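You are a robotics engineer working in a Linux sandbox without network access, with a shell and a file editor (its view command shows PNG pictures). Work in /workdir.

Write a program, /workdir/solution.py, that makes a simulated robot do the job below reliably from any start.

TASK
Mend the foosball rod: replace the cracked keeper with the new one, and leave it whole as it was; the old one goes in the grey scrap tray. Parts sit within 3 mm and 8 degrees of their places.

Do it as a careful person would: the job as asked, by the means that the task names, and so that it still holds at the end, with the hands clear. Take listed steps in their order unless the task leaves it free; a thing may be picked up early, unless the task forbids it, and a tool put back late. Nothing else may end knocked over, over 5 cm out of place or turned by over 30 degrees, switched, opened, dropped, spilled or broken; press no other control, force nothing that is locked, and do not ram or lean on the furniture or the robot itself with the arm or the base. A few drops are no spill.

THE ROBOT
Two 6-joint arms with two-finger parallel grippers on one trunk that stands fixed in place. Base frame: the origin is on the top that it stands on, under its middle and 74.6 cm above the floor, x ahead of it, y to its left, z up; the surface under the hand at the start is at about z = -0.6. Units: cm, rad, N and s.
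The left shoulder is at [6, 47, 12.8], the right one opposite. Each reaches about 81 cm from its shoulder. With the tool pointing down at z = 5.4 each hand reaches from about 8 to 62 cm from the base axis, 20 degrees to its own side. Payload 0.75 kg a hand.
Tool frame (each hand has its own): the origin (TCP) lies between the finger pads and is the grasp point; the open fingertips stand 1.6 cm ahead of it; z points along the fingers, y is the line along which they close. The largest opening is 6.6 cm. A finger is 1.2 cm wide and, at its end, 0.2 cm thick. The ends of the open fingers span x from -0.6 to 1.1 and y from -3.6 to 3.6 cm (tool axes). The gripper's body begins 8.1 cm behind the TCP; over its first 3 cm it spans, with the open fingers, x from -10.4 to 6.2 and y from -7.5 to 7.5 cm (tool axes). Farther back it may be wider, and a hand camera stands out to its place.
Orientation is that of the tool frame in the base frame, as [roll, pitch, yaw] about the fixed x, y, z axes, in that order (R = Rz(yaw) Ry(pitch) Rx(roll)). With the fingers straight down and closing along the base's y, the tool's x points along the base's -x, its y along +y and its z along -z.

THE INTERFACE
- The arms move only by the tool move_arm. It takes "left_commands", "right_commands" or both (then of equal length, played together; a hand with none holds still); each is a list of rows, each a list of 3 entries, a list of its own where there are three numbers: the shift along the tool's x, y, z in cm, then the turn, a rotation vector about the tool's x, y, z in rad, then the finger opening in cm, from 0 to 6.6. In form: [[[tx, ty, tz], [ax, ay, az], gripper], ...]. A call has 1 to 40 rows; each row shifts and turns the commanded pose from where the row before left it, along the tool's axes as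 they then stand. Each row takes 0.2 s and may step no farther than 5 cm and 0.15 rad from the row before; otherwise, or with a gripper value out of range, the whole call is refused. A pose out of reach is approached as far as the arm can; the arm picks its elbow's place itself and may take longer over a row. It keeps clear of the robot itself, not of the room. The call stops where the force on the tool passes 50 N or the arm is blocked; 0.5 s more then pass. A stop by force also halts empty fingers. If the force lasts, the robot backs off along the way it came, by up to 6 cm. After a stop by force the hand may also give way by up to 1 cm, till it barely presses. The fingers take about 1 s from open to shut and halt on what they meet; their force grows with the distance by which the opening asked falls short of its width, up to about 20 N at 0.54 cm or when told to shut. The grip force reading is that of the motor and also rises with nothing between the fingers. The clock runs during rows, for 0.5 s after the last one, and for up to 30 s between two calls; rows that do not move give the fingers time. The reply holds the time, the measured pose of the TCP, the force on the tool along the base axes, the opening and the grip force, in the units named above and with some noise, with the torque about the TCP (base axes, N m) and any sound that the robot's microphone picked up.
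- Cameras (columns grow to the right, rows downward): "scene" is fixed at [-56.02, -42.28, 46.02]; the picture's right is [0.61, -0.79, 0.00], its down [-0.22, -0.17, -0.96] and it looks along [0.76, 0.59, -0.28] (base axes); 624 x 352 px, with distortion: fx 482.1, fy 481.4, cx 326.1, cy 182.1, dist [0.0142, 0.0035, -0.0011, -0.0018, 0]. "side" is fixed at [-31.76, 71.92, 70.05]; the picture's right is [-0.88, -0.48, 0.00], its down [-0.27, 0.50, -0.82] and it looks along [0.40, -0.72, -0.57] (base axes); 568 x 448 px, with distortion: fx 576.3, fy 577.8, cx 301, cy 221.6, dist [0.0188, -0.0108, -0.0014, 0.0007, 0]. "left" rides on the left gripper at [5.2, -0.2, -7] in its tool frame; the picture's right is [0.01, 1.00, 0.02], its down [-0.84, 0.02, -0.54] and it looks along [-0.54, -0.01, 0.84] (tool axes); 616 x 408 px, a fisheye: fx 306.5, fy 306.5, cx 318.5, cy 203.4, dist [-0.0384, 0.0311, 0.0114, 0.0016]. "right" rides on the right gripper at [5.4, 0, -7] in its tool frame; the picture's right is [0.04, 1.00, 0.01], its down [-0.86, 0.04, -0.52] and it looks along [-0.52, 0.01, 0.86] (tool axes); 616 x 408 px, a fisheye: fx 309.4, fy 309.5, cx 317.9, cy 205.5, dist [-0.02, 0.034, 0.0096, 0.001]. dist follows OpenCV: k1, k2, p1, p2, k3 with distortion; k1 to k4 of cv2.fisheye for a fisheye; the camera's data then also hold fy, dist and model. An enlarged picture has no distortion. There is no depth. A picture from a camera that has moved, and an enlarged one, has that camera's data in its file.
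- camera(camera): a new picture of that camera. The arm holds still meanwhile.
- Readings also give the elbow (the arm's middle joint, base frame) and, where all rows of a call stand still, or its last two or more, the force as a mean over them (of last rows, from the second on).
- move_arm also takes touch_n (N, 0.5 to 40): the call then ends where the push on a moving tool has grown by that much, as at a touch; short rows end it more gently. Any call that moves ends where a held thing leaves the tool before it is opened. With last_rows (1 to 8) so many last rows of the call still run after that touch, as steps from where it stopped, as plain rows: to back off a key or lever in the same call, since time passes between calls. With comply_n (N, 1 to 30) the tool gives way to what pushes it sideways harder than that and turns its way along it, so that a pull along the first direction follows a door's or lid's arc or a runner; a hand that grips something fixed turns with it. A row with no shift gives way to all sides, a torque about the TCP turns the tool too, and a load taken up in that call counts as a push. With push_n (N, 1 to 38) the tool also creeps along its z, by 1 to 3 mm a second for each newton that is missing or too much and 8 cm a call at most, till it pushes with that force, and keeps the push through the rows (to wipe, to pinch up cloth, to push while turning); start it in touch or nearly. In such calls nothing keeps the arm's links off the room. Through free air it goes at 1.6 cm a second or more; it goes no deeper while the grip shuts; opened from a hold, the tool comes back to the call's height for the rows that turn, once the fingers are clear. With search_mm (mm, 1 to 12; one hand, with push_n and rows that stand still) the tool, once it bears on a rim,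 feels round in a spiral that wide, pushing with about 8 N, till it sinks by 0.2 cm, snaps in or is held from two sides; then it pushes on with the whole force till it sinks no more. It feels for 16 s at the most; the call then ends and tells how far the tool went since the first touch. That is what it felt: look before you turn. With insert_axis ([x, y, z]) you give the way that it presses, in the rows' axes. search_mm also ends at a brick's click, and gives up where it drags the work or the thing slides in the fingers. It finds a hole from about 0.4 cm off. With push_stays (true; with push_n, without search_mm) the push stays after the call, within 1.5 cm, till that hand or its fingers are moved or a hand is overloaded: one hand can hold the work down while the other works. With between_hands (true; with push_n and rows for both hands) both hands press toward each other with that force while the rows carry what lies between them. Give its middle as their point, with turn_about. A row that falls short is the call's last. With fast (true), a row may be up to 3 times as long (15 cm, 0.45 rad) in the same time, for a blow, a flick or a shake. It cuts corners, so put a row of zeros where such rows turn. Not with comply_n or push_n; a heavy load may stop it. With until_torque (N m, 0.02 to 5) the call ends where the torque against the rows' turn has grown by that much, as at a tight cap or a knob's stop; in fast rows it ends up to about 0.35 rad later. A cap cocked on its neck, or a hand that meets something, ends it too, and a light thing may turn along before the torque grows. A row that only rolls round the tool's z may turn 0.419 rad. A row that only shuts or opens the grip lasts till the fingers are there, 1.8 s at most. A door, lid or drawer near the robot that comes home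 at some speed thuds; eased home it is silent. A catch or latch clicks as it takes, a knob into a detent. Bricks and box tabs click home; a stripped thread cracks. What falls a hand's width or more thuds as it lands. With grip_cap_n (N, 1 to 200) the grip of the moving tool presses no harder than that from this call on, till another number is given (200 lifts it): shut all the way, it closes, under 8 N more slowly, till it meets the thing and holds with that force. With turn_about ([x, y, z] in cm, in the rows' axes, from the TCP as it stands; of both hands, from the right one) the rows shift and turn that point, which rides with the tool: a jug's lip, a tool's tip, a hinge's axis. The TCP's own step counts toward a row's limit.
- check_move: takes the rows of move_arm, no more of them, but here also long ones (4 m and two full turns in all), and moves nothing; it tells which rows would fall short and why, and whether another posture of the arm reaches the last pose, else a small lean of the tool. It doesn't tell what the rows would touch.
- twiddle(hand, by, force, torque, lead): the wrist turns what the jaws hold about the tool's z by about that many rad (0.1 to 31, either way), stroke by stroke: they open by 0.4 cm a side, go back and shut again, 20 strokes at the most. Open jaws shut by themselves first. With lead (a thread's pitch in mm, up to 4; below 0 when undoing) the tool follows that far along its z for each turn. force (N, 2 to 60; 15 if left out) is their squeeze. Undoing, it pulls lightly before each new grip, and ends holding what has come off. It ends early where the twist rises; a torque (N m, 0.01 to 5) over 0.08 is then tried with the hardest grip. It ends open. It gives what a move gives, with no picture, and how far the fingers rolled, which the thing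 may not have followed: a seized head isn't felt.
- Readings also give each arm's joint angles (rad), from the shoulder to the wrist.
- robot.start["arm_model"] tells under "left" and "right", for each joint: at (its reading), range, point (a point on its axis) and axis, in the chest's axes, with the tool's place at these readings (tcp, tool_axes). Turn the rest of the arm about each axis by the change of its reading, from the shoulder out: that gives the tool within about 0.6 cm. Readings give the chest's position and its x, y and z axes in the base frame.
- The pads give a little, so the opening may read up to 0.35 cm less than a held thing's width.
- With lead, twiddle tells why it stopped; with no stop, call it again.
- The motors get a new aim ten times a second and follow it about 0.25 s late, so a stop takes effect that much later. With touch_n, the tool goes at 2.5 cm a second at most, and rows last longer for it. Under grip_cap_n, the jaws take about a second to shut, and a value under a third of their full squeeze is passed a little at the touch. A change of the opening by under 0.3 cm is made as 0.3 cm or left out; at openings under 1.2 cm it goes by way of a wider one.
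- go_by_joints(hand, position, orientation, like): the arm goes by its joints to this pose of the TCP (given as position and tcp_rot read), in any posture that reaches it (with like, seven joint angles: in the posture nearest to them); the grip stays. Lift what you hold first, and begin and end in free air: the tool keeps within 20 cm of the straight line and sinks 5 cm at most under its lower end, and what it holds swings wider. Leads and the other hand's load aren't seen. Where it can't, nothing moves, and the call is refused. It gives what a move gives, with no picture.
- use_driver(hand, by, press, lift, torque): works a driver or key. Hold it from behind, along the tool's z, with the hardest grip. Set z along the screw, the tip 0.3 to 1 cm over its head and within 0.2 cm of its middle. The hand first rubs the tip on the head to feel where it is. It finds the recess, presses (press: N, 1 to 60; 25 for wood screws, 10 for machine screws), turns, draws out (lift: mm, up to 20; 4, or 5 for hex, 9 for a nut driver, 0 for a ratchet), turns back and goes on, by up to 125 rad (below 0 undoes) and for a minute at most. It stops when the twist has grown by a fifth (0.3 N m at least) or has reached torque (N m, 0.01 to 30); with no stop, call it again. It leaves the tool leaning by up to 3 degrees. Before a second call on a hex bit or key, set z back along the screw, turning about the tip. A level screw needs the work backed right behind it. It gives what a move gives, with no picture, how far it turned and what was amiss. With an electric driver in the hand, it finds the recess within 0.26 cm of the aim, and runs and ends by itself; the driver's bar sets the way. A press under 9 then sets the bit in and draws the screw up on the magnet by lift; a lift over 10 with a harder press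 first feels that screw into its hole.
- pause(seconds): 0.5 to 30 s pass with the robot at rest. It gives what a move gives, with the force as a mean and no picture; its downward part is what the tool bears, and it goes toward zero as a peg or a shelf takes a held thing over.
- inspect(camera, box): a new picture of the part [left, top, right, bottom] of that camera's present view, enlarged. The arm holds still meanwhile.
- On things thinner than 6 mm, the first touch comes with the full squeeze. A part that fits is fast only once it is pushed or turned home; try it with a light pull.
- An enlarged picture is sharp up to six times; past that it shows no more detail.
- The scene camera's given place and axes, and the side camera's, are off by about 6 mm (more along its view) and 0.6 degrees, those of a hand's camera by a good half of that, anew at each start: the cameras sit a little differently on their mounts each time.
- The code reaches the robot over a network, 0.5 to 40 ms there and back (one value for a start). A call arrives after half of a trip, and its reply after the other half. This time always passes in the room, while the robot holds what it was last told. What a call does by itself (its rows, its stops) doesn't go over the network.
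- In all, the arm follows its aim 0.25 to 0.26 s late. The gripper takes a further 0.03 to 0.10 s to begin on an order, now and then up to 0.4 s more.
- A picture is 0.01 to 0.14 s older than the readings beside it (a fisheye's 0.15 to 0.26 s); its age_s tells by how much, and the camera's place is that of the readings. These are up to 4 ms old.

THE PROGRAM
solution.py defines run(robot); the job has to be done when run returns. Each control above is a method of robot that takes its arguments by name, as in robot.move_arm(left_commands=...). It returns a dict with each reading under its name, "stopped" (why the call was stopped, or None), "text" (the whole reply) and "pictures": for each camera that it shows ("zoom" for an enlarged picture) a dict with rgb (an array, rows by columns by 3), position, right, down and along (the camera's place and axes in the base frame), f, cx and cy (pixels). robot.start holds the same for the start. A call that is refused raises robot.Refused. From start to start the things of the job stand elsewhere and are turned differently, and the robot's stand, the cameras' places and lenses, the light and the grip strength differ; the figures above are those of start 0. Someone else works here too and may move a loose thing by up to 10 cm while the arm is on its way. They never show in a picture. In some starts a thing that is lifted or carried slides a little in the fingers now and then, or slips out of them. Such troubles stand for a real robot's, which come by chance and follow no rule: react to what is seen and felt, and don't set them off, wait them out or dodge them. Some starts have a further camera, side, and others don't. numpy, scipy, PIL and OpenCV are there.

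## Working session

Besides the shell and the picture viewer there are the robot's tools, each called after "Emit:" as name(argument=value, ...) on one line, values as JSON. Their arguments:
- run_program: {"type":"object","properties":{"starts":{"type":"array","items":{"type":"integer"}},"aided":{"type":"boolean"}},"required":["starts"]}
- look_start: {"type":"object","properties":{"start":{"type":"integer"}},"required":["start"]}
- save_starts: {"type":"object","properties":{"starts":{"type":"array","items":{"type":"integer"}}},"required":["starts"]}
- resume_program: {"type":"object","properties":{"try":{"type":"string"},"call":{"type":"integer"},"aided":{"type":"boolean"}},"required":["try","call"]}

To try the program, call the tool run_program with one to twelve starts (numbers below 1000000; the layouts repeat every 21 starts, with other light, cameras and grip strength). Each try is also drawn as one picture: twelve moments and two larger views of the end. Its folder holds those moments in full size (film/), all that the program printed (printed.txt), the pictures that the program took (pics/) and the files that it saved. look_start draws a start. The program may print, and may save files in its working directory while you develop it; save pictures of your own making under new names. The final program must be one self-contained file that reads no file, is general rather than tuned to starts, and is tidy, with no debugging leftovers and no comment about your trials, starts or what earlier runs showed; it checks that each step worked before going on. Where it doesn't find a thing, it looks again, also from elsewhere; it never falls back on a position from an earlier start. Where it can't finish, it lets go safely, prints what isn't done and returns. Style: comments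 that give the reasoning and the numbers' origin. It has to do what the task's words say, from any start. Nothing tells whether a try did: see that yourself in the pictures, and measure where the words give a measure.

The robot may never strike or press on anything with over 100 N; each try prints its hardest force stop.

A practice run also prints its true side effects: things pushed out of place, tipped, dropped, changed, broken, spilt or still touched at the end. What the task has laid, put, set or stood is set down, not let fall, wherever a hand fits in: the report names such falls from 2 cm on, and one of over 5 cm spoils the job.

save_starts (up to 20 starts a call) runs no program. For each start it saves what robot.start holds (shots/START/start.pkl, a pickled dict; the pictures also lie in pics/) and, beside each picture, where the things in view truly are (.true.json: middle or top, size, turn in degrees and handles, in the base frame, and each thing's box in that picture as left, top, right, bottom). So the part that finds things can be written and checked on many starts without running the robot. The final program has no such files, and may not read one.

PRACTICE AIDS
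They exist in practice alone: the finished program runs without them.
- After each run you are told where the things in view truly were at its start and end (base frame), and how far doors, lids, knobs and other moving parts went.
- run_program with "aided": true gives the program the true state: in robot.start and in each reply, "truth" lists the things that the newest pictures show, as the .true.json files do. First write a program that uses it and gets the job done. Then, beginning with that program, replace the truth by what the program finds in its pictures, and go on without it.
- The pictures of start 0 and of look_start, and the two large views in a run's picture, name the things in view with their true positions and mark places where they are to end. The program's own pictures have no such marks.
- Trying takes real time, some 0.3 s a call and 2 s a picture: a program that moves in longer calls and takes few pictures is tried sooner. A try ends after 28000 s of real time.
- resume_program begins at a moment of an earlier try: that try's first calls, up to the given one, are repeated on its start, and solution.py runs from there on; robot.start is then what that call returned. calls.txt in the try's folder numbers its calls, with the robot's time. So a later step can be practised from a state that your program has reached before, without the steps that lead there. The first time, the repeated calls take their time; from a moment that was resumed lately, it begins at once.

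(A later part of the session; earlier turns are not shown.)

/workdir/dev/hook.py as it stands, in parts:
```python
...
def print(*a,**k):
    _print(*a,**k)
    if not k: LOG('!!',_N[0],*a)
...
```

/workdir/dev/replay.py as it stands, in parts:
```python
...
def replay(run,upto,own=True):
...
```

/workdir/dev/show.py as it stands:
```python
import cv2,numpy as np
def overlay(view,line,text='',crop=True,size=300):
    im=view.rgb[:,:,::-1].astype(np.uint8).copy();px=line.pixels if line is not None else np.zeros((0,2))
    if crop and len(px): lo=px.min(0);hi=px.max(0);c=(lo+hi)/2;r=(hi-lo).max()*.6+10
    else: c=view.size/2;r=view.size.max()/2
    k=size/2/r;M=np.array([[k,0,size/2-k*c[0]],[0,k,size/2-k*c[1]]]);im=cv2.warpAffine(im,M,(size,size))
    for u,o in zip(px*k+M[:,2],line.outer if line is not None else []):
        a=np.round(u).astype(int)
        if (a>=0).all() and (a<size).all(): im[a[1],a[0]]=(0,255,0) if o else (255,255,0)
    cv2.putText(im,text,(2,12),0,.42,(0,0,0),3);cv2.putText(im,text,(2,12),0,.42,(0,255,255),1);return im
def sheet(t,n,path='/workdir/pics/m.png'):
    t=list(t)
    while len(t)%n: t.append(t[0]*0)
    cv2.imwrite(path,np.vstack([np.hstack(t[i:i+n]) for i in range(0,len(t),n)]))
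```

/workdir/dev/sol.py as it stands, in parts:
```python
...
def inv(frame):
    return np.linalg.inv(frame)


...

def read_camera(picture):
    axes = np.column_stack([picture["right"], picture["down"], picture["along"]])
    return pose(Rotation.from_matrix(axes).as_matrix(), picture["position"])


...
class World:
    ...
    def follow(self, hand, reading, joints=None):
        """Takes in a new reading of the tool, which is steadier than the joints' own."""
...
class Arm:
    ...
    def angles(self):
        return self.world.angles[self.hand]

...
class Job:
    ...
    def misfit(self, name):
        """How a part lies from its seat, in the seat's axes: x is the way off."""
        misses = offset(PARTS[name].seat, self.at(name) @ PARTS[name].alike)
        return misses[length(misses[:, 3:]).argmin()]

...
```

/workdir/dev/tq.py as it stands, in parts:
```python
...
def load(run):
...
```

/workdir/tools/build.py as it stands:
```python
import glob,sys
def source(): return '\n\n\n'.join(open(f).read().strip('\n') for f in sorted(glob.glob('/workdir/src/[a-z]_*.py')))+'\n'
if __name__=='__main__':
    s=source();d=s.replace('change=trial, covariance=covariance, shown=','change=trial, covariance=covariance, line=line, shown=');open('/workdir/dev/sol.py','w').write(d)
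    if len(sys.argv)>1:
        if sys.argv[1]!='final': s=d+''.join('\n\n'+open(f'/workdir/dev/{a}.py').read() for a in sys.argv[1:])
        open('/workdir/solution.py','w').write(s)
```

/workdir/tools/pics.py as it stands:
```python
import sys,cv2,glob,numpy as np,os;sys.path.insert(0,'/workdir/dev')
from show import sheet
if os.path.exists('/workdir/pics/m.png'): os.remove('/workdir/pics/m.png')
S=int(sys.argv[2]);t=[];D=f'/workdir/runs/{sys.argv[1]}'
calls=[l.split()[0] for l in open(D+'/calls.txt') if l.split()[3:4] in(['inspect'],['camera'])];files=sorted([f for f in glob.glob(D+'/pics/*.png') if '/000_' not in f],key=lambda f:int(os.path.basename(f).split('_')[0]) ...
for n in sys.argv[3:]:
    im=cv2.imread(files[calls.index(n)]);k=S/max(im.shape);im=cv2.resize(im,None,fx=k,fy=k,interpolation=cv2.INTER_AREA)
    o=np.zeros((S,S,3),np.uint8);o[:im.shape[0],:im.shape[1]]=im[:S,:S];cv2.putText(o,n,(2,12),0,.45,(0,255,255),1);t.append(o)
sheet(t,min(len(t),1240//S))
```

```bash
cd /workdir && cat src/b_things.py src/d_vision.py; cat dev/hook.py; cat dev/replay.py
```

```text
# ---------------------------------------------------------------------------
# The things. Sizes are in cm, measured on enlarged pictures from several sides.
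# The stand's frame lies on the rod's axis in the middle of the keeper's seat,
# with x toward the bumper, y the way the pin goes in, and z up.
# ---------------------------------------------------------------------------

PLAIN, RED, FADED, YELLOW, BLUE, BLACK, PALE = range(1, 8)
TABLE = -10.0
ROD_END = 12.9
ROD_HEIGHT = 9.5  # in the base frame, from the stated height of the table; good to 1 cm


def keeper_shape(shirt):
    """Origin in the middle of the bore, which runs along x; z points to the head."""
    return Shape(
        [block((-1.8, 1.8), (-1.4, 1.4), (-2.65, 1.95), shirt, 0.3, 0.3),
         turned(Z, [(1.95, 0.6), (2.6, 0.6)], shirt, 24),
         ball((0, 0, 3.34), 1.15, shirt),
         block((-1.4, 1.4), (-1.05, 1.05), (-4.6, -2.68), PALE, 0.3, 0.25),
         turned(Z, [(-7.25, 0.62), (-4.6, 0.62)], shirt, 24, (-0.55, 0, 0)),
         turned(Z, [(-7.25, 0.62), (-4.6, 0.62)], shirt, 24, (0.55, 0, 0)),
         block((-1.2, 1.2), (-1.0, 1.0), (-8.65, -7.25), BLACK, 0.2, 0.2)],
        [rim(ring(X, side * 1.8, 0.84), side * X) for side in (-1, 1)]
        + [rim(ring(Y, side * 1.4, 0.43), side * Y) for side in (-1, 1)])


def tray_shape(long, wide):
    """Origin on the table under its middle; x runs along it. Its size varies."""
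    x, y, z, wall = 8.6 * long, 6.05 * wide, 3.55, 0.3
    return Shape([block((-x, x), sorted((s * y, s * (y - wall))), (0, z), PALE) for s in (-1, 1)]
                 + [block(sorted((s * x, s * (x - wall))), (-y, y), (0, z), PALE) for s in (-1, 1)]
                 + [block((wall - x, x - wall), (wall - y, y - wall), (0, 0.4))], rough=True)


@functools.lru_cache(maxsize=None)
def hand_shape(gap):
    """The gripper in tool axes. Only the fingers' ends are matched to pictures."""
    def finger(side, sections, colour=None):
        return Solid([(x, side * (gap / 2 + y), z) for z, xs, ys in sections
                      for x in xs for y in ys], colour)
    end = [(1.6, (-0.17, 0.85), (0.02, 0.18)), (-3.2, (-1.8, 1.8), (0.45, 2.3))]
    # The root overlaps the end, and so hides the seam between them.
    root = [(-2.9, (-1.8, 1.8), (0.4, 2.3)), (-5.5, (-2.7, 2.5), (0.4, 2.6)),
            (-8.1, (-2.2, 2.2), (0.4, 2.6))]
    return Shape([finger(side, end, BLACK) for side in (-1, 1)]
                 + [finger(side, root) for side in (-1, 1)]
                 + [block((-2.8, 2.8), (-7.5, 7.5), (-11.3, -8.1)),  # rail
                    block((-10.4, -3), (-2.4, 2.4), (-15, -9.8)),  # housing on its back
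                    block((3, 6.2), (-1.2, 1.2), (-9.5, -7.6)),  # camera
                    block((-3, 3), (-3, 3), (-22.5, -11.3))])  # motors, up to the wrist


STAND = Shape([
    block((-20.45, -9.5), (-5.0, 5.0), (-10, -9.4), BLUE, 0.3),  # plate
    block((-17.15, -12.85), (-1.8, 1.8), (-9.8, -1.65), BLUE, 0.3, 0.3),  # column
    block((-17.5, -12.5), (-2.6, 2.6), (-1.95, -0.1), BLUE, 0.3, 0.3),  # clamp
    block((-17.5, -12.5), (-2.6, 2.6), (0.1, 1.95), BLUE, 0.3, 0.3),
    turned(X, [(-4.6, 1.29), (-4.4, 1.49), (-2.03, 1.49), (-1.83, 1.29)], BLACK),  # collar
    turned(X, [(-24, 0.79), (ROD_END, 0.79)]),  # the rod mirrors the room and has no sure edge
    turned(X, [(-34, 1.9), (-23, 1.9)], sides=12)])  # handle
# The pin's origin is in the middle of its head, the bumper's in its own middle;
# both go home along their own -x, as the keeper does.
PIN = Shape([turned(X, [(-0.8, 0.84), (-0.69, 0.95), (0.69, 0.95), (0.8, 0.84)], YELLOW, 8),
             turned(X, [(-1.3, 0.39), (-0.8, 0.39)], PLAIN, 24),
             turned(X, [(-3.5, 0.13), (-2.9, 0.3), (-0.8, 0.3)], PLAIN, 24)])
BUMPER, REVERSED_BUMPER = (
    Shape([turned(axis, [(-1.69, 1.59), (1.44, 1.59), (1.69, 1.34)], BLACK)],
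          [rim(ring(axis, -1.69, 1.05), -axis)]) for axis in (X, -X))
# The robot's own post, in the base frame: foot, collar, hub, and a pole that leans back.
# The sizes are those at which check_move says that the hand would meet it.
POST = Shape([turned(Z, [(-1, 5.1), (5.7, 5.1)], sides=16),
              turned(Z, [(5.7, 3.55), (8.8, 3.55)], sides=16),
              block((-2.25, 2.25), (-2.25, 2.25), (8.8, 10.3)),
              Solid(np.vstack([ring(Z, z, 1.55, 12, (0.15 - 0.35 * (z - 10), 0, 0))
                               for z in (10, 45)]))])
# The leaflet is an A3 sheet that leans back; its origin is the middle of its foot.
LEAN = spin(-27 * DEG * X)
LEAFLET = Shape([Solid(apply(LEAN, block((-21, 21), (0, 0.2), (0, 29.7)).corners), PALE)],
                rough=True)
FOREARM = Shape([block((-3.4, 3.4), (-3.4, 3.4), (0, 12)), block((-2, 2), (-2, 2), (12, 32))])


def turns(axis, degrees):
    return spin(np.outer(degrees, axis) * DEG)


def combined(*stacks):
    """Every product of one pose from each stack."""
    return functools.reduce(lambda a, b: (a.reshape(-1, 1, 4, 4) @ b).reshape(-1, 4, 4), stacks)


def grasps(closings, depth):
    """Tool poses in a part's frame: from its +z, tilted about the closing line, with
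    the hand either way round. The pads meet the part so far beyond the TCP."""
    return combined(closings, turns(Y, range(-90, 91, 10)), turns(Z, [0, 180]),
                    spin(np.pi * X) @ shift((-0.2, 0, -depth)))


def resting(height, turn, yaws):
    return shift((TABLE + height) * Z) @ turns(Z, yaws) @ turn


def keeper_part(shirt):
    # One that lies on its chest or back is taken by its sides, below the bore, and
    # one that stands in a tight place by its head.
    closings = np.array([pose(), shift(-1.7 * Z) @ spin(90 * DEG * Z),
                         *shift(3.34 * Z) @ turns(Z, range(0, 180, 30))])
    return SimpleNamespace(
        shape=keeper_shape(shirt), seat=pose(), stroke=ROD_END + 1.8, run_up=1.2, bite=3.0,
        alike=turns(Z, [0, 180]), grasps=grasps(closings[:1], 0.6), holds=grasps(closings, 0.6),
        rests=[resting(8.65, pose(), range(0, 360, 30)),
               resting(1.4, spin(90 * DEG * X), range(0, 360, 12)),
               resting(1.8, spin(90 * DEG * Y), range(0, 360, 12))])


# The pin is held by two of its flats: in the pads' middle, where it can slide a little
# without falling, or, off the table, by their tips.
PIN_GRASPS = np.vstack([grasps(shift(x * X) @ turns(X, np.arange(22.5, 360, 45)), depth)
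                        for x, depth in ((0.3, 0.65), (0, 1.05))])
BUMPER_GRASPS = grasps(turns(X, range(0, 360, 30)), 0.5)
# A part has its seat on the stand, the stroke that frees it, the run-up in which it is
# lined up, the bite from which on it stays by itself, the turns that leave it alike,
# grasps that bear a push and holds that will do to carry it, and its ways to rest on
# the table, the one it is best taken from first.
PARTS = {
    "old": keeper_part(FADED),
    "new": keeper_part(RED),
    "pin": SimpleNamespace(
        shape=PIN, seat=shift(-2.32 * Y) @ spin(-90 * DEG * Z), stroke=2.6, run_up=0.6, bite=1.7,
        alike=turns(X, range(0, 360, 45)), grasps=PIN_GRASPS, holds=PIN_GRASPS,
        rests=[resting(0.88, spin(22.5 * DEG * X), range(0, 360, 20)),
               resting(0.8, spin(90 * DEG * Y), [0, 22])]),
    "bumper": SimpleNamespace(
        shape=BUMPER, seat=shift(12.56 * X), stroke=ROD_END - 10.87, run_up=1.2, bite=1.5,
        alike=turns(X, range(0, 360, 30)), grasps=BUMPER_GRASPS, holds=BUMPER_GRASPS,
        rests=[resting(1.59, pose(), range(0, 360, 20)), resting(1.69, spin(90 * DEG * Y), [0]),
               resting(1.69, spin(-90 * DEG * Y), [0])])}
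# ---------------------------------------------------------------------------
# Seeing: a shape's outline is drawn where the filter expects it, and is moved
# onto the picture's edges, first by a search and then by least squares.
# ---------------------------------------------------------------------------

RANDOM = np.random.default_rng(0)


def ramp(values, zero, one):
    return np.clip((values - zero) / (one - zero), 0, 1)


class View:
    """An enlarged picture, which has no distortion, and maps made of it."""

    def __init__(self, camera, picture):
        self.eye = camera + " eye"
        self.f, self.centre = picture["f"], np.array([picture["cx"], picture["cy"]])
        self.rgb = cv2.GaussianBlur(picture["rgb"].astype(np.float32), (0, 0), 0.7)
        self.size = np.array(self.rgb.shape[1::-1])
        # Soft classes from ratios of the channels, since light and cast differ.
        red, green, blue = np.moveaxis(self.rgb + 8, 2, 0)
        top = np.maximum(np.maximum(red, green), blue)
        low = np.minimum(np.minimum(red, green), blue)
        bright = top / np.percentile(top[::8, ::8], 85)
        self.colours = np.zeros((8,) + top.shape, np.float32)
        self.colours[RED] = ramp(green / red, 0.6, 0.43)
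        self.colours[FADED] = ramp(green / red, 0.85, 0.6)
        self.colours[YELLOW] = ramp(blue / green, 0.68, 0.33) * ramp(green / red, 0.48, 0.62)
        self.colours[BLUE] = ramp(red / blue, 1.0, 0.75)
        self.colours[BLACK] = ramp(bright, 0.5, 0.27) * ramp(low / top, 0.4, 0.6)
        self.colours[PALE] = ramp(low / top, 0.55, 0.8) * ramp(bright, 0.25, 0.45)
        self.levels = {}

    def project(self, points):
        return points[..., :2] / np.maximum(points[..., 2:], 0.5) * self.f + self.centre

    def holds(self, pixels, margin=-3):
        return ((pixels >= -margin) & (pixels < self.size + margin)).all(-1)

    def flow(self, points):
        """Pixels that these points move per small motion in the camera's axes."""
        depth = points[:, 2, None, None]
        slide = (np.eye(2, 3) - points[:, :2, None] / depth * Z) * self.f / depth
        return np.concatenate([slide, np.cross(points[:, None], slide)], 2)

    def level(self, step):
        """Edge directions and colours in cells of so many pixels, with an empty border."""
        if step not in self.levels:
            def coarse(layer):
                small = cv2.resize(layer, None, fx=1 / step, fy=1 / step,
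                                   interpolation=cv2.INTER_AREA)
                return np.pad(cv2.GaussianBlur(small, (0, 0), 1.5), 1)
            dx, dy = cv2.Sobel(self.rgb, -1, 1, 0) / 8, cv2.Sobel(self.rgb, -1, 0, 1) / 8
            xx, yy, xy = (np.einsum("ijk,ijk->ij", first, second)
                          for first, second in ((dx, dx), (dy, dy), (dx, dy)))
            # Directions go by their double angle, so that clutter averages to nothing.
            norm = (xx + yy + 30) / min(step / 2 + 0.5, 3)
            self.levels[step] = (coarse((xx - yy) / norm), coarse(2 * xy / norm),
                                 np.array([coarse(layer) for layer in self.colours]))
        return self.levels[step]

    def likeness(self, line, pixels, step):
        """How well an outline fits at each of many sets of pixels: it should run
        along edges, with its colour on the inside only."""
        cosine, sine, colours = self.level(step)
        rows, columns = cosine.shape

        def cells(inward):
            at = ((pixels + 0.5) / step + (1 - inward * line.normals)).astype(np.int32)
            return at[..., 1].clip(0, rows - 1) * columns + at[..., 0].clip(0, columns - 1)
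        (nx, ny), on, layers = line.normals.T, cells(0), line.colours * rows * columns
        return (cosine.take(on) * (nx * nx - ny * ny) + sine.take(on) * 2 * nx * ny
                + colours.take(layers + cells(2)) - 0.7 * colours.take(layers + cells(-2))).mean(-1)

    def edges_near(self, line, reach):
        """Along each normal: where edges lie, in pixels, how much each is believed,
        and how well the colour just inside the line is the body's own."""
        steps = np.arange(-reach - 2.5, reach + 2.6, 0.5)
        rays = line.pixels[:, None] + steps[:, None] * line.normals[:, None]
        along = line.normals[:, None, ::-1] * (1, -1)
        profile = sum(cv2.remap(self.rgb, (rays + side * along).astype(np.float32), None,
                                cv2.INTER_LINEAR, borderMode=cv2.BORDER_REPLICATE)
                      for side in (-2, -1, 0, 1, 2)) / 5
        slope = length(profile[:, 6:-4] - profile[:, 4:-6])
        slope = np.pad(slope, ((0, 0), (1, 1)), constant_values=1e3)
        before, slope, after = slope[:, :-2], slope[:, 1:-1], slope[:, 2:]
        peaks = (slope > before) & (slope >= after)
        bend = np.minimum(before + after - 2 * slope, -1e-6)
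        places = steps[5:-5] + peaks * (before - after) / bend / 4  # the top of a parabola
        at = rays.round().astype(int).clip(0, self.size - 1)
        colour = self.colours[line.colours[:, None], at[..., 1], at[..., 0]]
        agrees = ramp(colour[:, :-10] - 0.7 * colour[:, 10:], -0.4, 0.5)
        strong = slope ** 2 / (slope ** 2 + 8 ** 2)  # grain alone makes slopes of a few levels
        beliefs = peaks * strong * np.where(line.outer[:, None], agrees, 1)
        return places, beliefs, colour[:, len(steps) // 2 - 5]


def outline(world, view, names, trial=None, most=200, margin=-3, hiders=None):
    """Samples of the bodies' visible edges: points in the camera's frame, pixels,
    outward normals, colours, and whether they lie on a solid's silhouette."""
    camera, parts = world.trace(view.eye, trial)[0], []
    for number, name in enumerate(names):
        shape, local = world.frames[name].shape, inv(camera) @ world.trace(name, trial)[0]
        facing = np.einsum("ik,ijk->ij", inv(local)[:3, 3] - shape.edges[:, 0],
                           shape.edges[:, 2:]) > 0
        outer = facing[:, 0] != facing[:, 1]
        shown = np.nonzero(outer | facing.all(1) & shape.sharp)[0]
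        first, second = apply(local, shape.edges[shown, 0]), apply(local, shape.edges[shown, 1])
        spans = np.minimum(length(view.project(first) - view.project(second)), 900) + 1e-6
        ends = np.cumsum(spans)
        marks = np.arange(1, ends[-1], np.clip(ends[-1] / most, 2, 1600 / most))
        edge = np.searchsorted(ends, marks)
        way = (second - first)[edge]
        points = first[edge] + way * ((ends[edge] - marks) / spans[edge])[:, None]
        pixels = view.project(points)
        normals = unit(view.project(points + 0.01 * unit(way)) - pixels)[:, ::-1] * (1, -1)
        middles = apply(local, shape.middles[shown[edge]])
        inner = view.project(points + 0.01 * unit(middles - points))
        normals *= np.sign(((pixels - inner) * normals).sum(1, keepdims=True))
        seen = (points[:, 2] > 1) & view.holds(pixels, margin)
        parts.append([values[seen] for values in (
            np.full(len(edge), number), points, pixels, normals,
            shape.colours[shown[edge]], outer[shown[edge]])])
    fields = [np.concatenate(values) for values in zip(*parts)]
    seen, rays, ranges = np.ones(len(fields[1]), bool), unit(fields[1]), length(fields[1])
    for name in hiders or world.bodies():
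        eye = inv(world.trace(name, trial)[0]) @ camera
        for solid in world.frames[name].shape.solids:
            seen &= solid.entry(eye[:3, 3], rays @ eye[:3, :3].T) > ranges - 0.02
    labels = "bodies", "points", "pixels", "normals", "colours", "outer"
    return SimpleNamespace(**{label: values[seen] for label, values in zip(labels, fields)})


def silhouette(line, most=150):
    """At most so many of the line's outer samples."""
    chosen = np.nonzero(line.outer)[0]
    chosen = chosen[::len(chosen) // most + 1]
    return SimpleNamespace(**{label: values[chosen] for label, values in vars(line).items()})


def search(world, view, names):
    """Tries poses drawn from the filter's doubt, ever closer round the best ones,
    and returns the error terms that explain the winner."""
    line = silhouette(outline(world, view, names, margin=20))
    if len(line.points) < 15:
        return None
    local, rates = world.between(view.eye, names[0])
    doubt = rates @ world.covariance @ rates.T + 1e-10 * np.eye(6)
    flow = (view.flow(line.points) @ adjoint(local)).reshape(-1, 6)
    metric = flow.T @ flow / len(flow)
    blur = np.sqrt(np.trace(metric @ doubt))
    if blur < 3:
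        return np.zeros(len(world.covariance))
    points, trust = apply(inv(local), line.points), np.linalg.inv(doubt)
    tries = 1.5 * RANDOM.normal(size=(3000, 6)) @ np.linalg.cholesky(doubt).T
    # No cell is wider than a quarter of the doubt, nor so wide that the shape is lost.
    widest = min(blur / 4, length(line.pixels.std(0)) / 8)
    for step in [s for s in (8, 8, 4, 4, 2, 2) if s <= max(widest, 2)] + [1, 1]:
        scores = view.likeness(line, view.project(apply(nudged(local, tries), points)), step)
        best = tries[np.argsort(0.003 * ((tries @ trust) * tries).sum(1) - scores)[:40]]
        stir = np.linalg.cholesky(np.linalg.inv(trust + metric / (0.8 * step) ** 2))
        tries = np.vstack([best, np.repeat(best, 20, 0) + RANDOM.normal(size=(800, 6)) @ stir.T])
    return world.covariance @ rates.T @ trust @ best[0]


def match(world, view, names):
    """Fits a group of bodies to a picture without changing the world. Returns the
    fit, with each body's share of silhouette that lies on an edge, or None if
    too little of them would show."""
    trial, first = search(world, view, names), world.frames[names[0]]
    if trial is None:
        return None
    for reach in 9, 5, 3:
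        line = outline(world, view, names, trial)
        if line.outer.sum() < 15:
            return None
        places, beliefs, inside = view.edges_near(line, reach)
        flow = np.einsum("ni,nij->nj", line.normals, view.flow(line.points))
        rates, weights = np.zeros((len(flow), len(trial))), np.where(line.outer, 1.0, 0.5)
        for number, name in enumerate(names):
            local, motion = world.between(view.eye, name, trial)
            own = line.bodies == number
            rates[own] = flow[own] @ adjoint(local) @ motion
            # Neighbouring samples share their errors: a body counts for 20 at most.
            weights[own] *= min(0.2, 20 / max(own.sum(), 1))
        slop = np.hypot(0.7, (0.1 if first.shape.rough else 0.02) * view.f / line.points[:, 2:])
        targets = places + (rates @ trial)[:, None]
        for width in np.geomspace(reach / 2, reach / 5, 6):
            misses, scale = targets - (rates @ trial)[:, None], np.maximum(width, slop)
            shares = beliefs * np.exp(-0.5 * (misses / scale) ** 2)
            shares *= weights[:, None] / (shares.sum(1, keepdims=True) + 0.1) / scale ** 2
            gain = np.eye(len(trial)) + world.covariance @ (rates.T * shares.sum(1)) @ rates
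            trial = np.linalg.solve(gain, world.covariance @ (rates.T @ (shares * targets).sum(1)))
    hits = ramp((beliefs * (np.abs(misses) < 1.6 * slop)).max(1), 0.05, 0.3)
    groups = [line.outer & (line.bodies == number) for number in range(len(names))]
    tinted = line.outer & (line.colours != PLAIN)
    whole = outline(world, view, names, trial, margin=1e4, hiders=names)
    covariance = np.linalg.solve(gain, world.covariance)
    if first.shape.rough:  # it is placed, but mustn't calibrate anything else
        others = np.delete(np.arange(len(trial)), first.terms)
        trial[others] = 0
        covariance[np.ix_(others, others)] = world.covariance[np.ix_(others, others)]
    return SimpleNamespace(
        change=trial, covariance=covariance, shown=line.outer.sum() / whole.outer.sum(),
        quality=hits[line.outer].mean(), colour=(inside[tinted].sum() + 1) / (tinted.sum() + 2),
        shares={name: hits[own].mean() for name, own in zip(names, groups) if own.sum() >= 15})


def guesses(world, view, names, rests, count):
    """Sweeps the first body, with what hangs on it, over the table in each of its
    ways to rest (poses in its parent), and returns the likeliest poses."""
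    frame = world.frames[names[0]]
    parent, camera = world.place(frame.parent), world.place(view.eye, frame.parent)
    # Everything that either hand could reach, in steps of 0.6 cm.
    grid = np.mgrid[-14:40:0.6, -36:36:0.6, 0:1].reshape(3, -1).T
    grid = apply(inv(parent), grid) * (1, 1, 0)
    middles = apply(inv(camera), grid + rests[0][:3, 3])
    shown = (middles[:, 2] > 5) & view.holds(view.project(middles), 10)
    if not shown.any():
        return []
    step = int(np.clip(round(0.25 * view.f / np.median(middles[shown, 2])), 1, 8))
    grid, before, found = grid[shown], frame.local, []
    # An outline keeps its form over a patch that is small beside the camera's distance.
    patches = np.unique((grid - grid.min(0)) // (0.5 * np.median(middles[shown, 2])), axis=0,
                        return_inverse=True)[1].ravel()
    for patch, rest in itertools.product(range(patches.max() + 1), rests):
        places = grid[patches == patch]
        frame.local = shift(places.mean(0)) @ rest
        line = silhouette(outline(world, view, names, None, 100, 1e4, names), 50 * len(names))
        if len(line.points) >= 10:
            moved = line.points + ((places - places.mean(0)) @ camera[:3, :3])[:, None]
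            scores = view.likeness(line, view.project(moved.astype(np.float32)), step)
            found += [(scores[i], shift(places[i]) @ rest) for i in np.argsort(-scores)[:30]]
    frame.local, best = before, []
    for _, guess in sorted(found, key=lambda pair: -pair[0]):
        if len(best) < count and all(length(guess[:3, 3] - other[:3, 3]) > 3 for other in best):
            best.append(guess)
    return best
# ---- development hooks ----
import sys as _sys,pickle as _pk,time as _time,traceback as _tb
_sys.path.insert(0,'/workdir/dev')
from show import overlay as _overlay
np.set_printoptions(precision=2,suppress=True,linewidth=220)
_L=open('log.txt','w');_T=[];_N=[0];_G={};_R=[]
def LOG(*a): print(*a,file=_L,flush=True)
_match=match
def match(world,view,names):
    f=_match(world,view,names)
    if f:
        t=f"#{len(_T)} {view.eye[:2]} "+' '.join(f'{k}{v*100:.0f}' for k,v in f.shares.items())+f' c{f.colour*100:.0f}'
        d=offset(world.place(names[0],view.eye),world.between(view.eye,names[0],f.change)[0])
        LOG('      ',t,'n',f.line.outer.sum(),'d',d[:3],(d[3:]/DEG).round(1),'s',round(world.doubt(names[0],view.eye)[:3].max(),2))
        _T.append(cv2.imencode('.jpg',_overlay(view,f.line,t),[1,92])[1])
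    return f
def _stack(): return '>'.join(f.name for f in _tb.extract_stack()[:-2] if f.filename==_stack.__code__.co_filename and f.name not in('run','send','play','<lambda>','<genexpr>','<listcomp>','attempt','mend','achieve','g','view','look','line','bear'))
class _Robot:
    def __init__(s,r): s.r=r;s.start=r.start;s.Refused=r.Refused
    def __getattr__(s,k):
        def call(**a):
            _N[0]+=1;o=getattr(s.r,k)(**a)
            _R.append((k,a,{**o,'pictures':{c:{x:y for x,y in p.items() if x!='rgb'} for c,p in o['pictures'].items()}}))
            if k=='move_arm':
                h='left' if 'left_commands' in a else 'right';w=_G.get('w');q=np.array(o[h+'_joint angles'])[JOINTS]
                T=inv(w.place('stand'))@w.chains[h].tool(w.chains[h].solve(read_tool(o,h),q)+w.offsets[h]);F=np.array(o.get(h+'_mean force',o[h+'_wrist_force']))@w.place('stand')[:3,:3]
                x=[l for l in o['text'].split('\n') if not l.startswith(('left_','right_','clock','chest','left joints','right joints','stops so'))]
                LOG(_N[0],f"t{o['clock']:.0f}",h[0],_stack(),len(a[h+'_commands']),'p',T[:3,3],'F',F.round(0),'g',o[h+'_finger_gap'],o[h+'_grip_force'],*x)
            elif k=='inspect':
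                _G['truth']={t['name']:t for t in o.get('truth',[]) if 'centre' in t}
                LOG(_N[0],'pic',a['camera'],_stack())
            return o
        return call
_init=World.__init__
def _i(s,start): _init(s,start);_G['w']=s
World.__init__=_i
_print=print
def print(*a,**k):
    _print(*a,**k)
    if not k: LOG('!!',_N[0],*a)
for _n in ('check_hold','let_go','stayed','find'):
    def _w(f,_n=_n):
        def g(s,a,*k):
            n=a if isinstance(a,str) else a.held
            try: return f(s,a,*k)
            finally:
                w=s.world;p=w.frames[n].parent
                LOG('   =>',_n,n,(s.misfit(n) if n in PARTS else offset(pose(),s.at(n)))/np.repeat([1,DEG],3),*(('hand',w.place(n,p)[:3,3],'x',w.place(n,p)[:3,0]) if p in HANDS else ()))
        return g
    setattr(Job,_n,_w(getattr(Job,_n)))
_run=run
def run(robot):
    t=_time.process_time()
    try: _run(_Robot(robot))
    finally:
        _pk.dump(_T,open('tiles.pkl','wb'));_pk.dump((robot.start,_R),open('replies.pkl','wb'));LOG('cpu',_time.process_time()-t)
"""replay(run, upto) -> namespace of the program, job, with the state just after call `upto`"""
import pickle,glob,os,cv2,sys,numpy as np
class Stop(BaseException): pass
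def replay(run,upto,own=True):
    D=f'/workdir/runs/{run}';start,R=pickle.load(open(D+'/replies.pkl','rb'))
    files=iter(sorted([f for f in glob.glob(D+'/pics/*.png') if '/000_' not in f],key=lambda f:int(os.path.basename(f).split('_')[0])))
    class Rb:
        Refused=type('Refused',(Exception,),{});n=0
        def __getattr__(s,k):
            def call(**a):
                if s.n>=min(upto,len(R)): raise Stop
                kk,aa,o=R[s.n];s.n+=1
                if kk!=k: print('diverged at',s.n);raise Stop
                o={**o,'pictures':{c:{**p,'rgb':cv2.imread(next(files))[:,:,::-1].copy()} for c,p in o['pictures'].items()}}
                return o
            return call
    r=Rb();r.start=start;os.makedirs('/tmp/rp',exist_ok=True);os.chdir('/tmp/rp');g={'__name__':'sol'}
    exec(compile(open(D+'/solution.py' if own else '/workdir/solution.py').read(),'solution.py','exec'),g)
    g['run']=g.get('_run2',g['run']);init=g['Job'].__init__
    def i(s,robot): init(s,robot);g['job']=s
    g['Job'].__init__=i;vi=g['View'].__init__
    def v(s,*a): vi(s,*a);g['last_view']=s
    g['View'].__init__=v
    try: g['run'](r)
    except Stop: pass
    except g['Setback'] as e: print('setback',e)
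    os.chdir('/workdir');g.pop('__name__');return g
```

```bash
cd /workdir && python3 tools/pics.py 038_start347 410 268 278 279 284 292 299 300 313 321
```

```text
(no output)
```

View /workdir/pics/m.png

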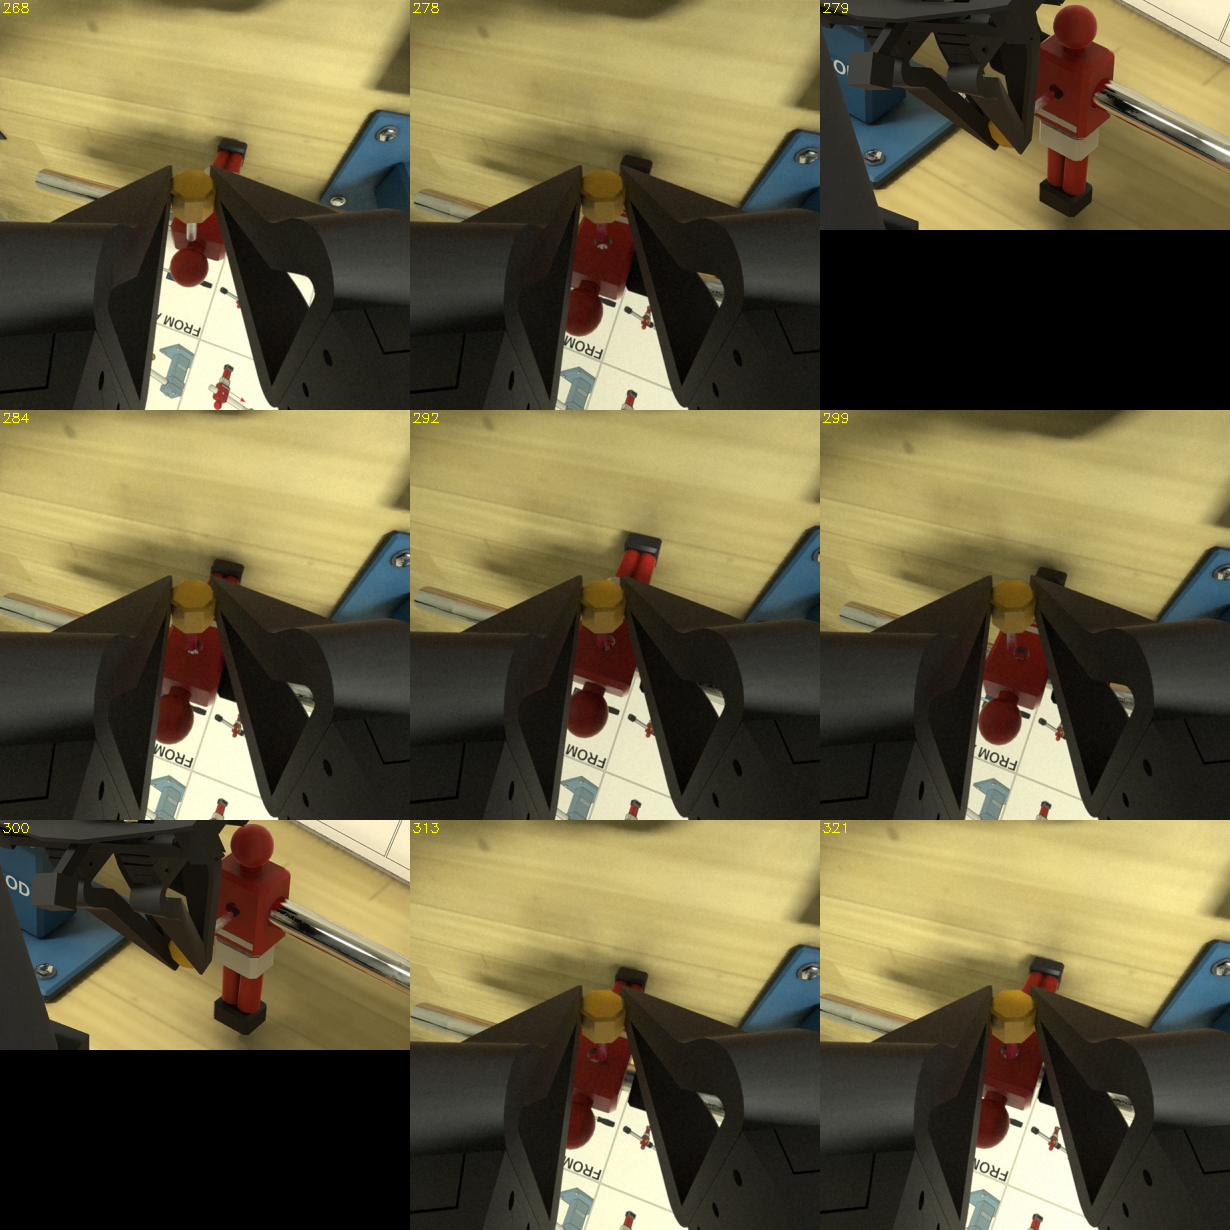

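```bash
cd /workdir && python3 tools/build.py hook && python3 tools/pics.py 038_start347 620 280 301 309 308
```

```text
(no output)
```

View /workdir/pics/m.png

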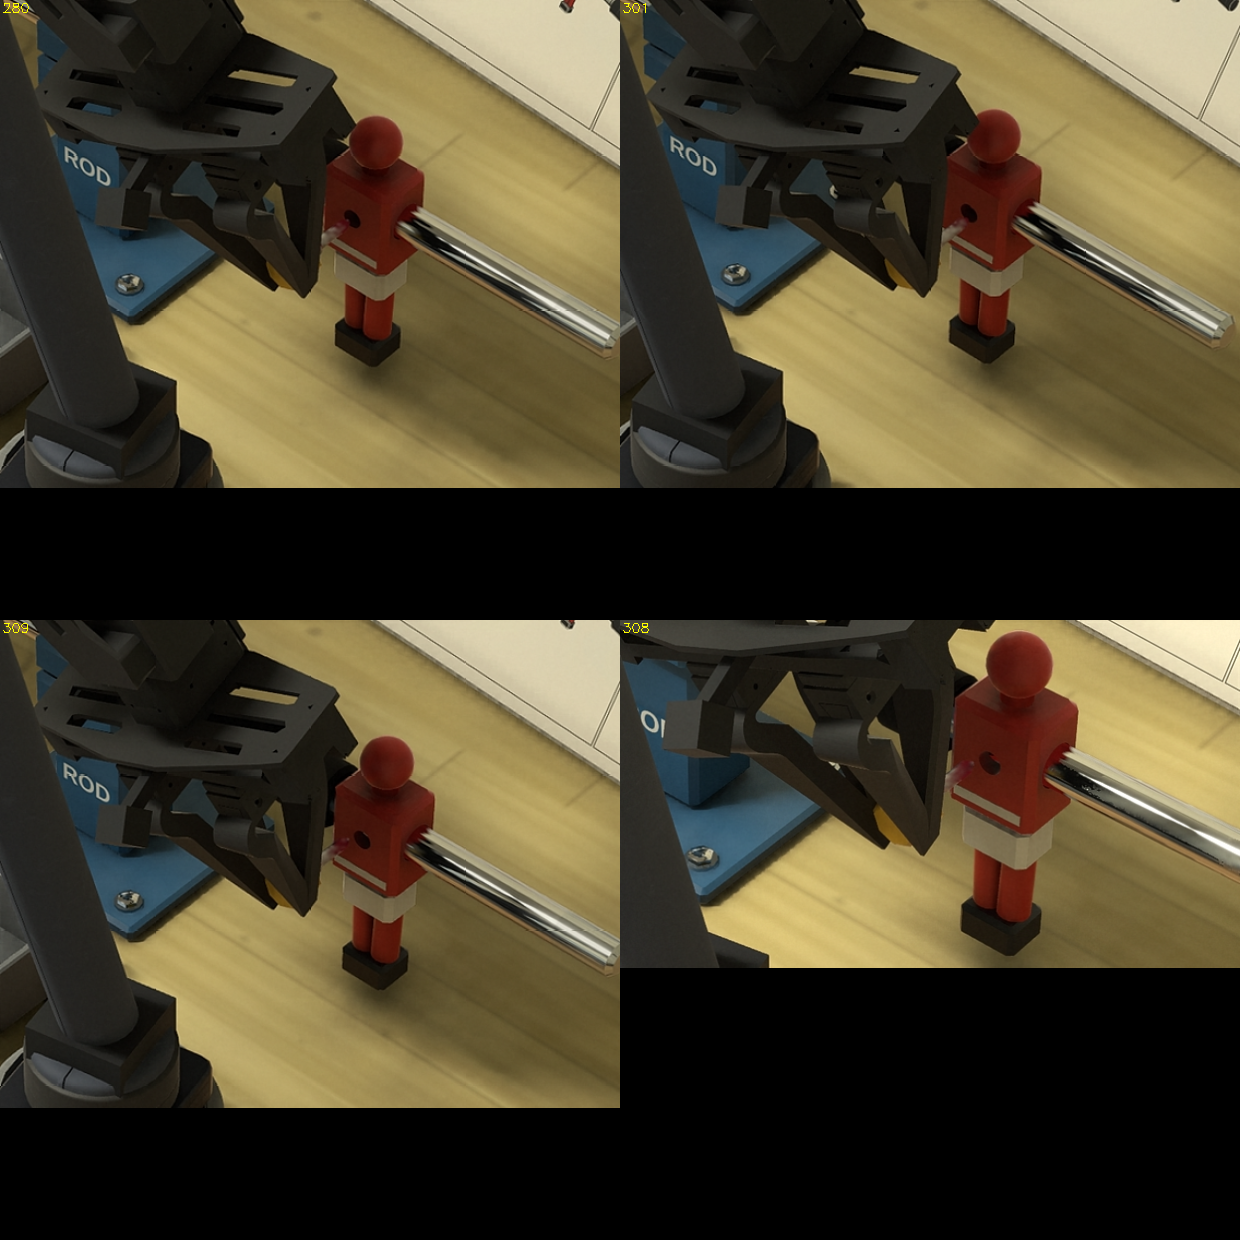

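Emit:
run_program(starts=[347], aided=true)

```text
start 347: the program ran to its end; ended at 459 s after 373 calls; force stops 0; side effects: none; picture: runs/039_start347/film.png
truly, at the start (base frame, cm): 
truly, at the end (base frame, cm): 
The rod is mended.
```

```bash
cd /workdir && cat tools/lf.sh tools/lg.sh tools/tiles.py; grep -n '!!' runs/039_start347/log.txt; W=150 tools/lg.sh 039_start347 262 330 | head -120
```

```text
#!/bin/bash
W=250 /workdir/tools/lg.sh $1 $2 $3 | sed -E 's/ hand \[.*//; s/ g 1\.[0-9]+ [0-9.]+//; s/(left|right) hand out of reach, approached as far as the arm can: (row [0-9]+).*/GUARD \2/; s/thread>//; s/put_on>//; s/ => check_hold pin/ =>/' | awk '/^ =>/{printf "%s",$0;next}{printf "\n%s",$0}'; echo
#!/bin/bash
# lg.sh RUN from to [all]
awk -v a=$2 -v b=$3 '/^[0-9]/{n=$1} n>=a&&n<=b' /workdir/runs/$1/log.txt | { if [ -z "$4" ]; then grep -v "pic \|  #"; else cat; fi; } | sed -E 's/ +/ /g; s/\[ /[/g; s/ \]/]/g; s/\. / /g; s/\.\]/]/g; s/[a-z_]+>([a-z_]+>[a-z_]+)/\1/; s/[a-z_]+>([a-z_]+>[a-z_]+)/\1/' | cut -c1-${W:-150}
import sys,pickle,cv2,glob;sys.path.insert(0,'/workdir/dev')
from show import sheet
T=pickle.load(open(glob.glob(f'/workdir/runs/{sys.argv[1]}')[0]+'/tiles.pkl','rb'))
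t=[cv2.imdecode(T[int(i)],1) for i in sys.argv[2:]];sheet(t,min(4,len(t)))
857:!! 373 The rod is mended.
 => let_go new [-0.04 0.04 -0.01 -0.43 -0.1 0.03]
265 t336 r retire>travel 18 p [21.76 4.07 14.51] F [-7 1 3] g 4.27 0.0
 => check_hold pin [-0.49 -36.23 13.59 -3.34 -34.06 -104.16] hand [-0.13 -0 0.7] x [0.94 0.01 -0.34]
267 t342 l thread>carry>travel 22 p [-17.5 1.11 8.66] F [-7 -3 -3] g 1.63 33.4
268 t347 l thread>carry>travel 22 p [-0.13 -5.64 3.4] F [-9 -2 -2] g 1.63 32.9
 => check_hold pin [2.91 0.13 2.82 -0.12 0.61 0.1] hand [-0.14 0 0.7] x [0.94 0.01 -0.34]
272 t349 l thread>line_up 8 p [-0.2 -5.83 0.79] F [2 -0 4] g 1.63 32.7
 => check_hold pin [3.14 0.07 0.2 0.15 0.21 0.38] hand [-0.13 0 0.69] x [0.94 0.01 -0.33]
274 t351 l thread>line_up 6 p [-0.32 -5.51 0.53] F [2 -0 3] g 1.63 33.0
 => check_hold pin [2.85 -0.06 -0.04 -0.08 -0.54 0.04] hand [-0.11 -0 0.67] x [0.94 0 -0.34]
278 t353 l thread>line_up 6 p [-0.2 -5.28 0.54] F [-4 -1 2] g 1.63 32.5
 => check_hold pin [2.62 0.03 -0.06 0.21 0.05 -0.04] hand [-0.12 0 0.68] x [0.94 0 -0.34]
280 t355 l thread>line_up 6 p [-0.34 -5.02 0.46] F [-10 -2 -1] g 1.63 32.9
 => check_hold pin [2.33 -0.09 -0.13 -0.33 0.14 0] hand [-0.12 0 0.68] x [0.94 0 -0.34]
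282 t357 l thread>press>slide 5 p [-0.2 -4.78 0.53] F [-10 -3 -1] g 1.63 32.8
283 t358 l thread>press>slide 5 p [-0.15 -4.45 0.5] F [-10 -3 -1] g 1.63 32.9
284 t360 l thread>press>slide 5 p [-0.14 -4.43 0.51] F [-13 -6 2] g 1.63 33.1
285 t362 l thread>press>slide 9 p [-0.15 -4.38 0.54] F [-11 -11 2] g 1.63 33.0
286 t365 l thread>press>slide 9 p [-0.12 -4.38 0.56] F [-12 -16 2] g 1.63 32.9
287 t367 l thread>press>slide 9 p [-0.26 -3.25 0.67] F [-6 -12 -1] g 1.63 33.2
288 t369 l thread>press>slide>relax 7 p [-0.27 -3.24 0.66] F [-7 -2 -0] g 1.63 32.5
 => check_hold pin [0.56 -0.01 0.07 -0.09 -0.63 0.59] hand [-0.13 0 0.7] x [0.94 0.01 -0.35]
290 t370 l press>slide 5 p [-0.25 -3.24 0.67] F [-11 -6 2] g 1.63 32.9
291 t373 l press>slide 9 p [-0.23 -3.22 0.68] F [-11 -10 2] g 1.63 32.9
292 t375 l press>slide 9 p [-0.19 -3.2 0.72] F [-13 -15 1] g 1.63 33.0
293 t378 l press>slide 9 p [-0.19 -3.13 0.71] F [-8 -18 1] g 1.63 32.8
294 t380 l press>slide 9 p [-0.2 -2.66 0.71] F [-7 -19 0] g 1.63 33.4 heard: snap
295 t382 l press>slide>relax 7 p [-0.23 -2.64 0.69] F [-8 -2 -2] g 1.63 33.2
 => check_hold pin [-0.05 0 0.06 0.01 -1.29 0.82] hand [-0.11 0 0.7] x [0.94 0.01 -0.35]
297 t384 l let_go>grip 5 p [-0.15 -2.62 0.8] F [-9 -2 -2] g 3.54 0.0
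298 t387 l put_on>let_go 14 p [-2.38 -5.03 6.74] F [1 1 -4] g 3.54 0.1
 => let_go pin [-0.03 0.02 0.06 0.5 -1.01 0.11]
302 t395 l retire>travel 34 p [-36.34 -1.87 14.33] F [4 6 4] g 3.54 0.1
 => stayed bumper [13.82 -11.72 -8.42 -1.84 -0.16 0.14]
306 t398 r fetch>take>grip 5 p [21.78 4.07 14.51] F [-1 -0 1] g 4.76 0.1
307 t403 r fetch>take>travel 22 p [23.33 -11.32 -1.51] F [-1 0 4] g 4.76 0.0
 => stayed bumper [13.82 -11.7 -8.44 -1.85 -0.17 0.29]
 => stayed bumper [13.81 -11.7 -8.44 -1.72 -0.1 0.19]
312 t406 r fetch>take>settle 9 p [24.78 -11.53 -4.64] F [-1 0 4] g 4.76 0.0
 => stayed bumper [13.82 -11.65 -8.45 -1.8 -0.07 0.16]
314 t408 r fetch>take>settle 9 p [25.97 -11.66 -8.09] F [-1 1 4] g 4.76 0.0
 => stayed bumper [13.82 -11.63 -8.46 -2.19 -0.14 0.18]
316 t411 r fetch>take>grip 5 p [26.06 -11.71 -8.11] F [-1 0 4] g 3.08 33.0
 => check_hold bumper [13.81 -11.69 -8.49 -2.57 0.03 0.13] hand [0.11 -0.01 0.46] x [0.94 -0 0.35]
318 t413 r fetch>lift 9 p [26.3 -11.68 -5.34] F [0 -1 -7] g 3.08 32.9
 => check_hold bumper [14.05 -11.69 -5.74 -3.01 -0.29 0.68] hand [0.1 -0.01 0.46] x [0.94 0 0.35]
320 t418 r thread>carry>travel 23 p [15.66 0.03 3.57] F [8 0 -1] g 3.08 33.1
 => check_hold bumper [3.4 0.02 3.17 -0.36 -0.28 -0.54] hand [0.11 -0.01 0.46] x [0.94 0 0.35]
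324 t421 r thread>line_up 9 p [15.43 -0.05 0.45] F [-1 0 4] g 3.08 32.6
 => check_hold bumper [3.14 -0.03 0.03 -0.64 0.43 -0.28] hand [0.11 -0.01 0.46] x [0.94 0 0.35]
326 t423 r thread>line_up 6 p [15.17 -0.01 0.34] F [8 0 -1] g 3.08 33.5
 => check_hold bumper [2.92 0.03 -0.07 -0.31 -0.04 0.18] hand [0.1 -0.01 0.46] x [0.94 0 0.35]
328 t425 r thread>line_up 6 p [14.93 -0.12 0.37] F [8 0 -2] g 3.08 33.3
 => check_hold bumper [2.68 -0.06 -0.03 0.09 0.15 0.19] hand [0.11 -0.01 0.46] x [0.94 0 0.35]
330 t427 r thread>line_up 6 p [14.52 -0.04 0.35] F [8 -0 -2] g 3.08 33.2
```

```bash
cd /workdir && cat > /tmp/q.py <<'E'
import sys,glob,os,json,numpy as np,cv2
sys.path.insert(0,'/workdir/dev')
from replay import replay
np.set_printoptions(precision=2,suppress=True)
g=replay('039_start347',281);job=g['job'];w=job.world;inv=g['inv']
D='/workdir/runs/038_start347'
calls=[l.split()[0] for l in open(D+'/calls.txt') if l.split()[3:4] in(['inspect'],['camera'])];files=sorted([f for f in glob.glob(D+'/pics/*.png') if '/000_' not in f],key=lambda f:int(os.path.basename(f).split('_')[0]))
t=[]
for n in (268,272,274,276,278,282,284,292,299,303,305,307,311,313,321,328):
    f=files[calls.index(str(n))];j=json.load(open(f[:-4]+'.json'))
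    w.follow('left',g['read_camera'](j)@inv(w.mounts['left']))
    print(n,job.misfit('pin')/np.repeat([1,g['DEG']],3),(w.angles['left']*1000).round())
    im=cv2.imread(f);h,W=im.shape[:2];c=im[int(h*.33):int(h*.85),int(W*.3):int(W*.68)];c=cv2.resize(c,(300,410));c=np.clip((c/255.)**.6*255,0,255).astype(np.uint8);cv2.putText(c,str(n),(2,12),0,.45,(0,255,255),1);t.append(c)
cv2.imwrite('/workdir/pics/m.png',np.vstack([np.hstack(t[i:i+4]) for i in (2,6,10)]))
E
OMP_NUM_THREADS=1 python3 /tmp/q.py
```

```text
268 [ 3.29 -0.04  2.68 -0.54 -1.87 -2.34] [1569.  254. 1659. -329.  849. 1528.]
272 [ 3.16  0.18  0.23 -0.11 -1.74 -2.28] [1567.  287. 1701. -354.  770. 1564.]
274 [ 3.31 -0.12 -0.23 -0.35 -2.59 -1.8 ] [1565.  287. 1713. -341.  766. 1566.]
276 [ 3.32 -0.07  0.02 -0.06 -2.39 -2.13] [1565.  282. 1714. -341.  763. 1561.]
278 [ 3.04 -0.05  0.09  0.08 -2.46 -2.03] [1558.  283. 1710. -336.  762. 1553.]
282 [ 2.74 -0.12  0.1  -0.   -2.37 -1.98] [1552.  283. 1709. -334.  762. 1545.]
284 [ 2.45 -0.01  0.08  0.   -2.17 -1.91] [1547.  289. 1703. -337.  762. 1543.]
292 [ 2.01  0.58  0.44 -0.05 -2.83 -1.5 ] [1537.  307. 1660. -312.  788. 1521.]
299 [ 3.34  0.89  0.41 -0.05 -2.92 -1.39] [1569.  308. 1660. -329.  796. 1564.]
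303 [ 3.38  0.3  -0.14 -0.17 -2.67 -2.03] [1567.  296. 1697. -335.  769. 1560.]
305 [ 3.25  0.01 -0.03 -0.09 -2.66 -1.89] [1563.  287. 1708. -335.  766. 1559.]
307 [ 3.   -0.1  -0.03 -0.26 -2.75 -1.91] [1556.  287. 1707. -328.  768. 1547.]
311 [ 2.73 -0.04  0.12  0.04 -3.27 -1.81] [1546.  287. 1700. -309.  768. 1529.]
313 [ 2.58  0.04  0.29 -0.03 -3.14 -1.54] [1545.  289. 1692. -312.  776. 1532.]
321 [ 2.01  0.03  0.33  0.36 -3.89 -0.98] [1527.  291. 1685. -289.  774. 1514.]
328 [ 3.11 -0.25 -0.29 -0.09 -3.32 -1.33] [1555.  286. 1716. -323.  761. 1557.]
```

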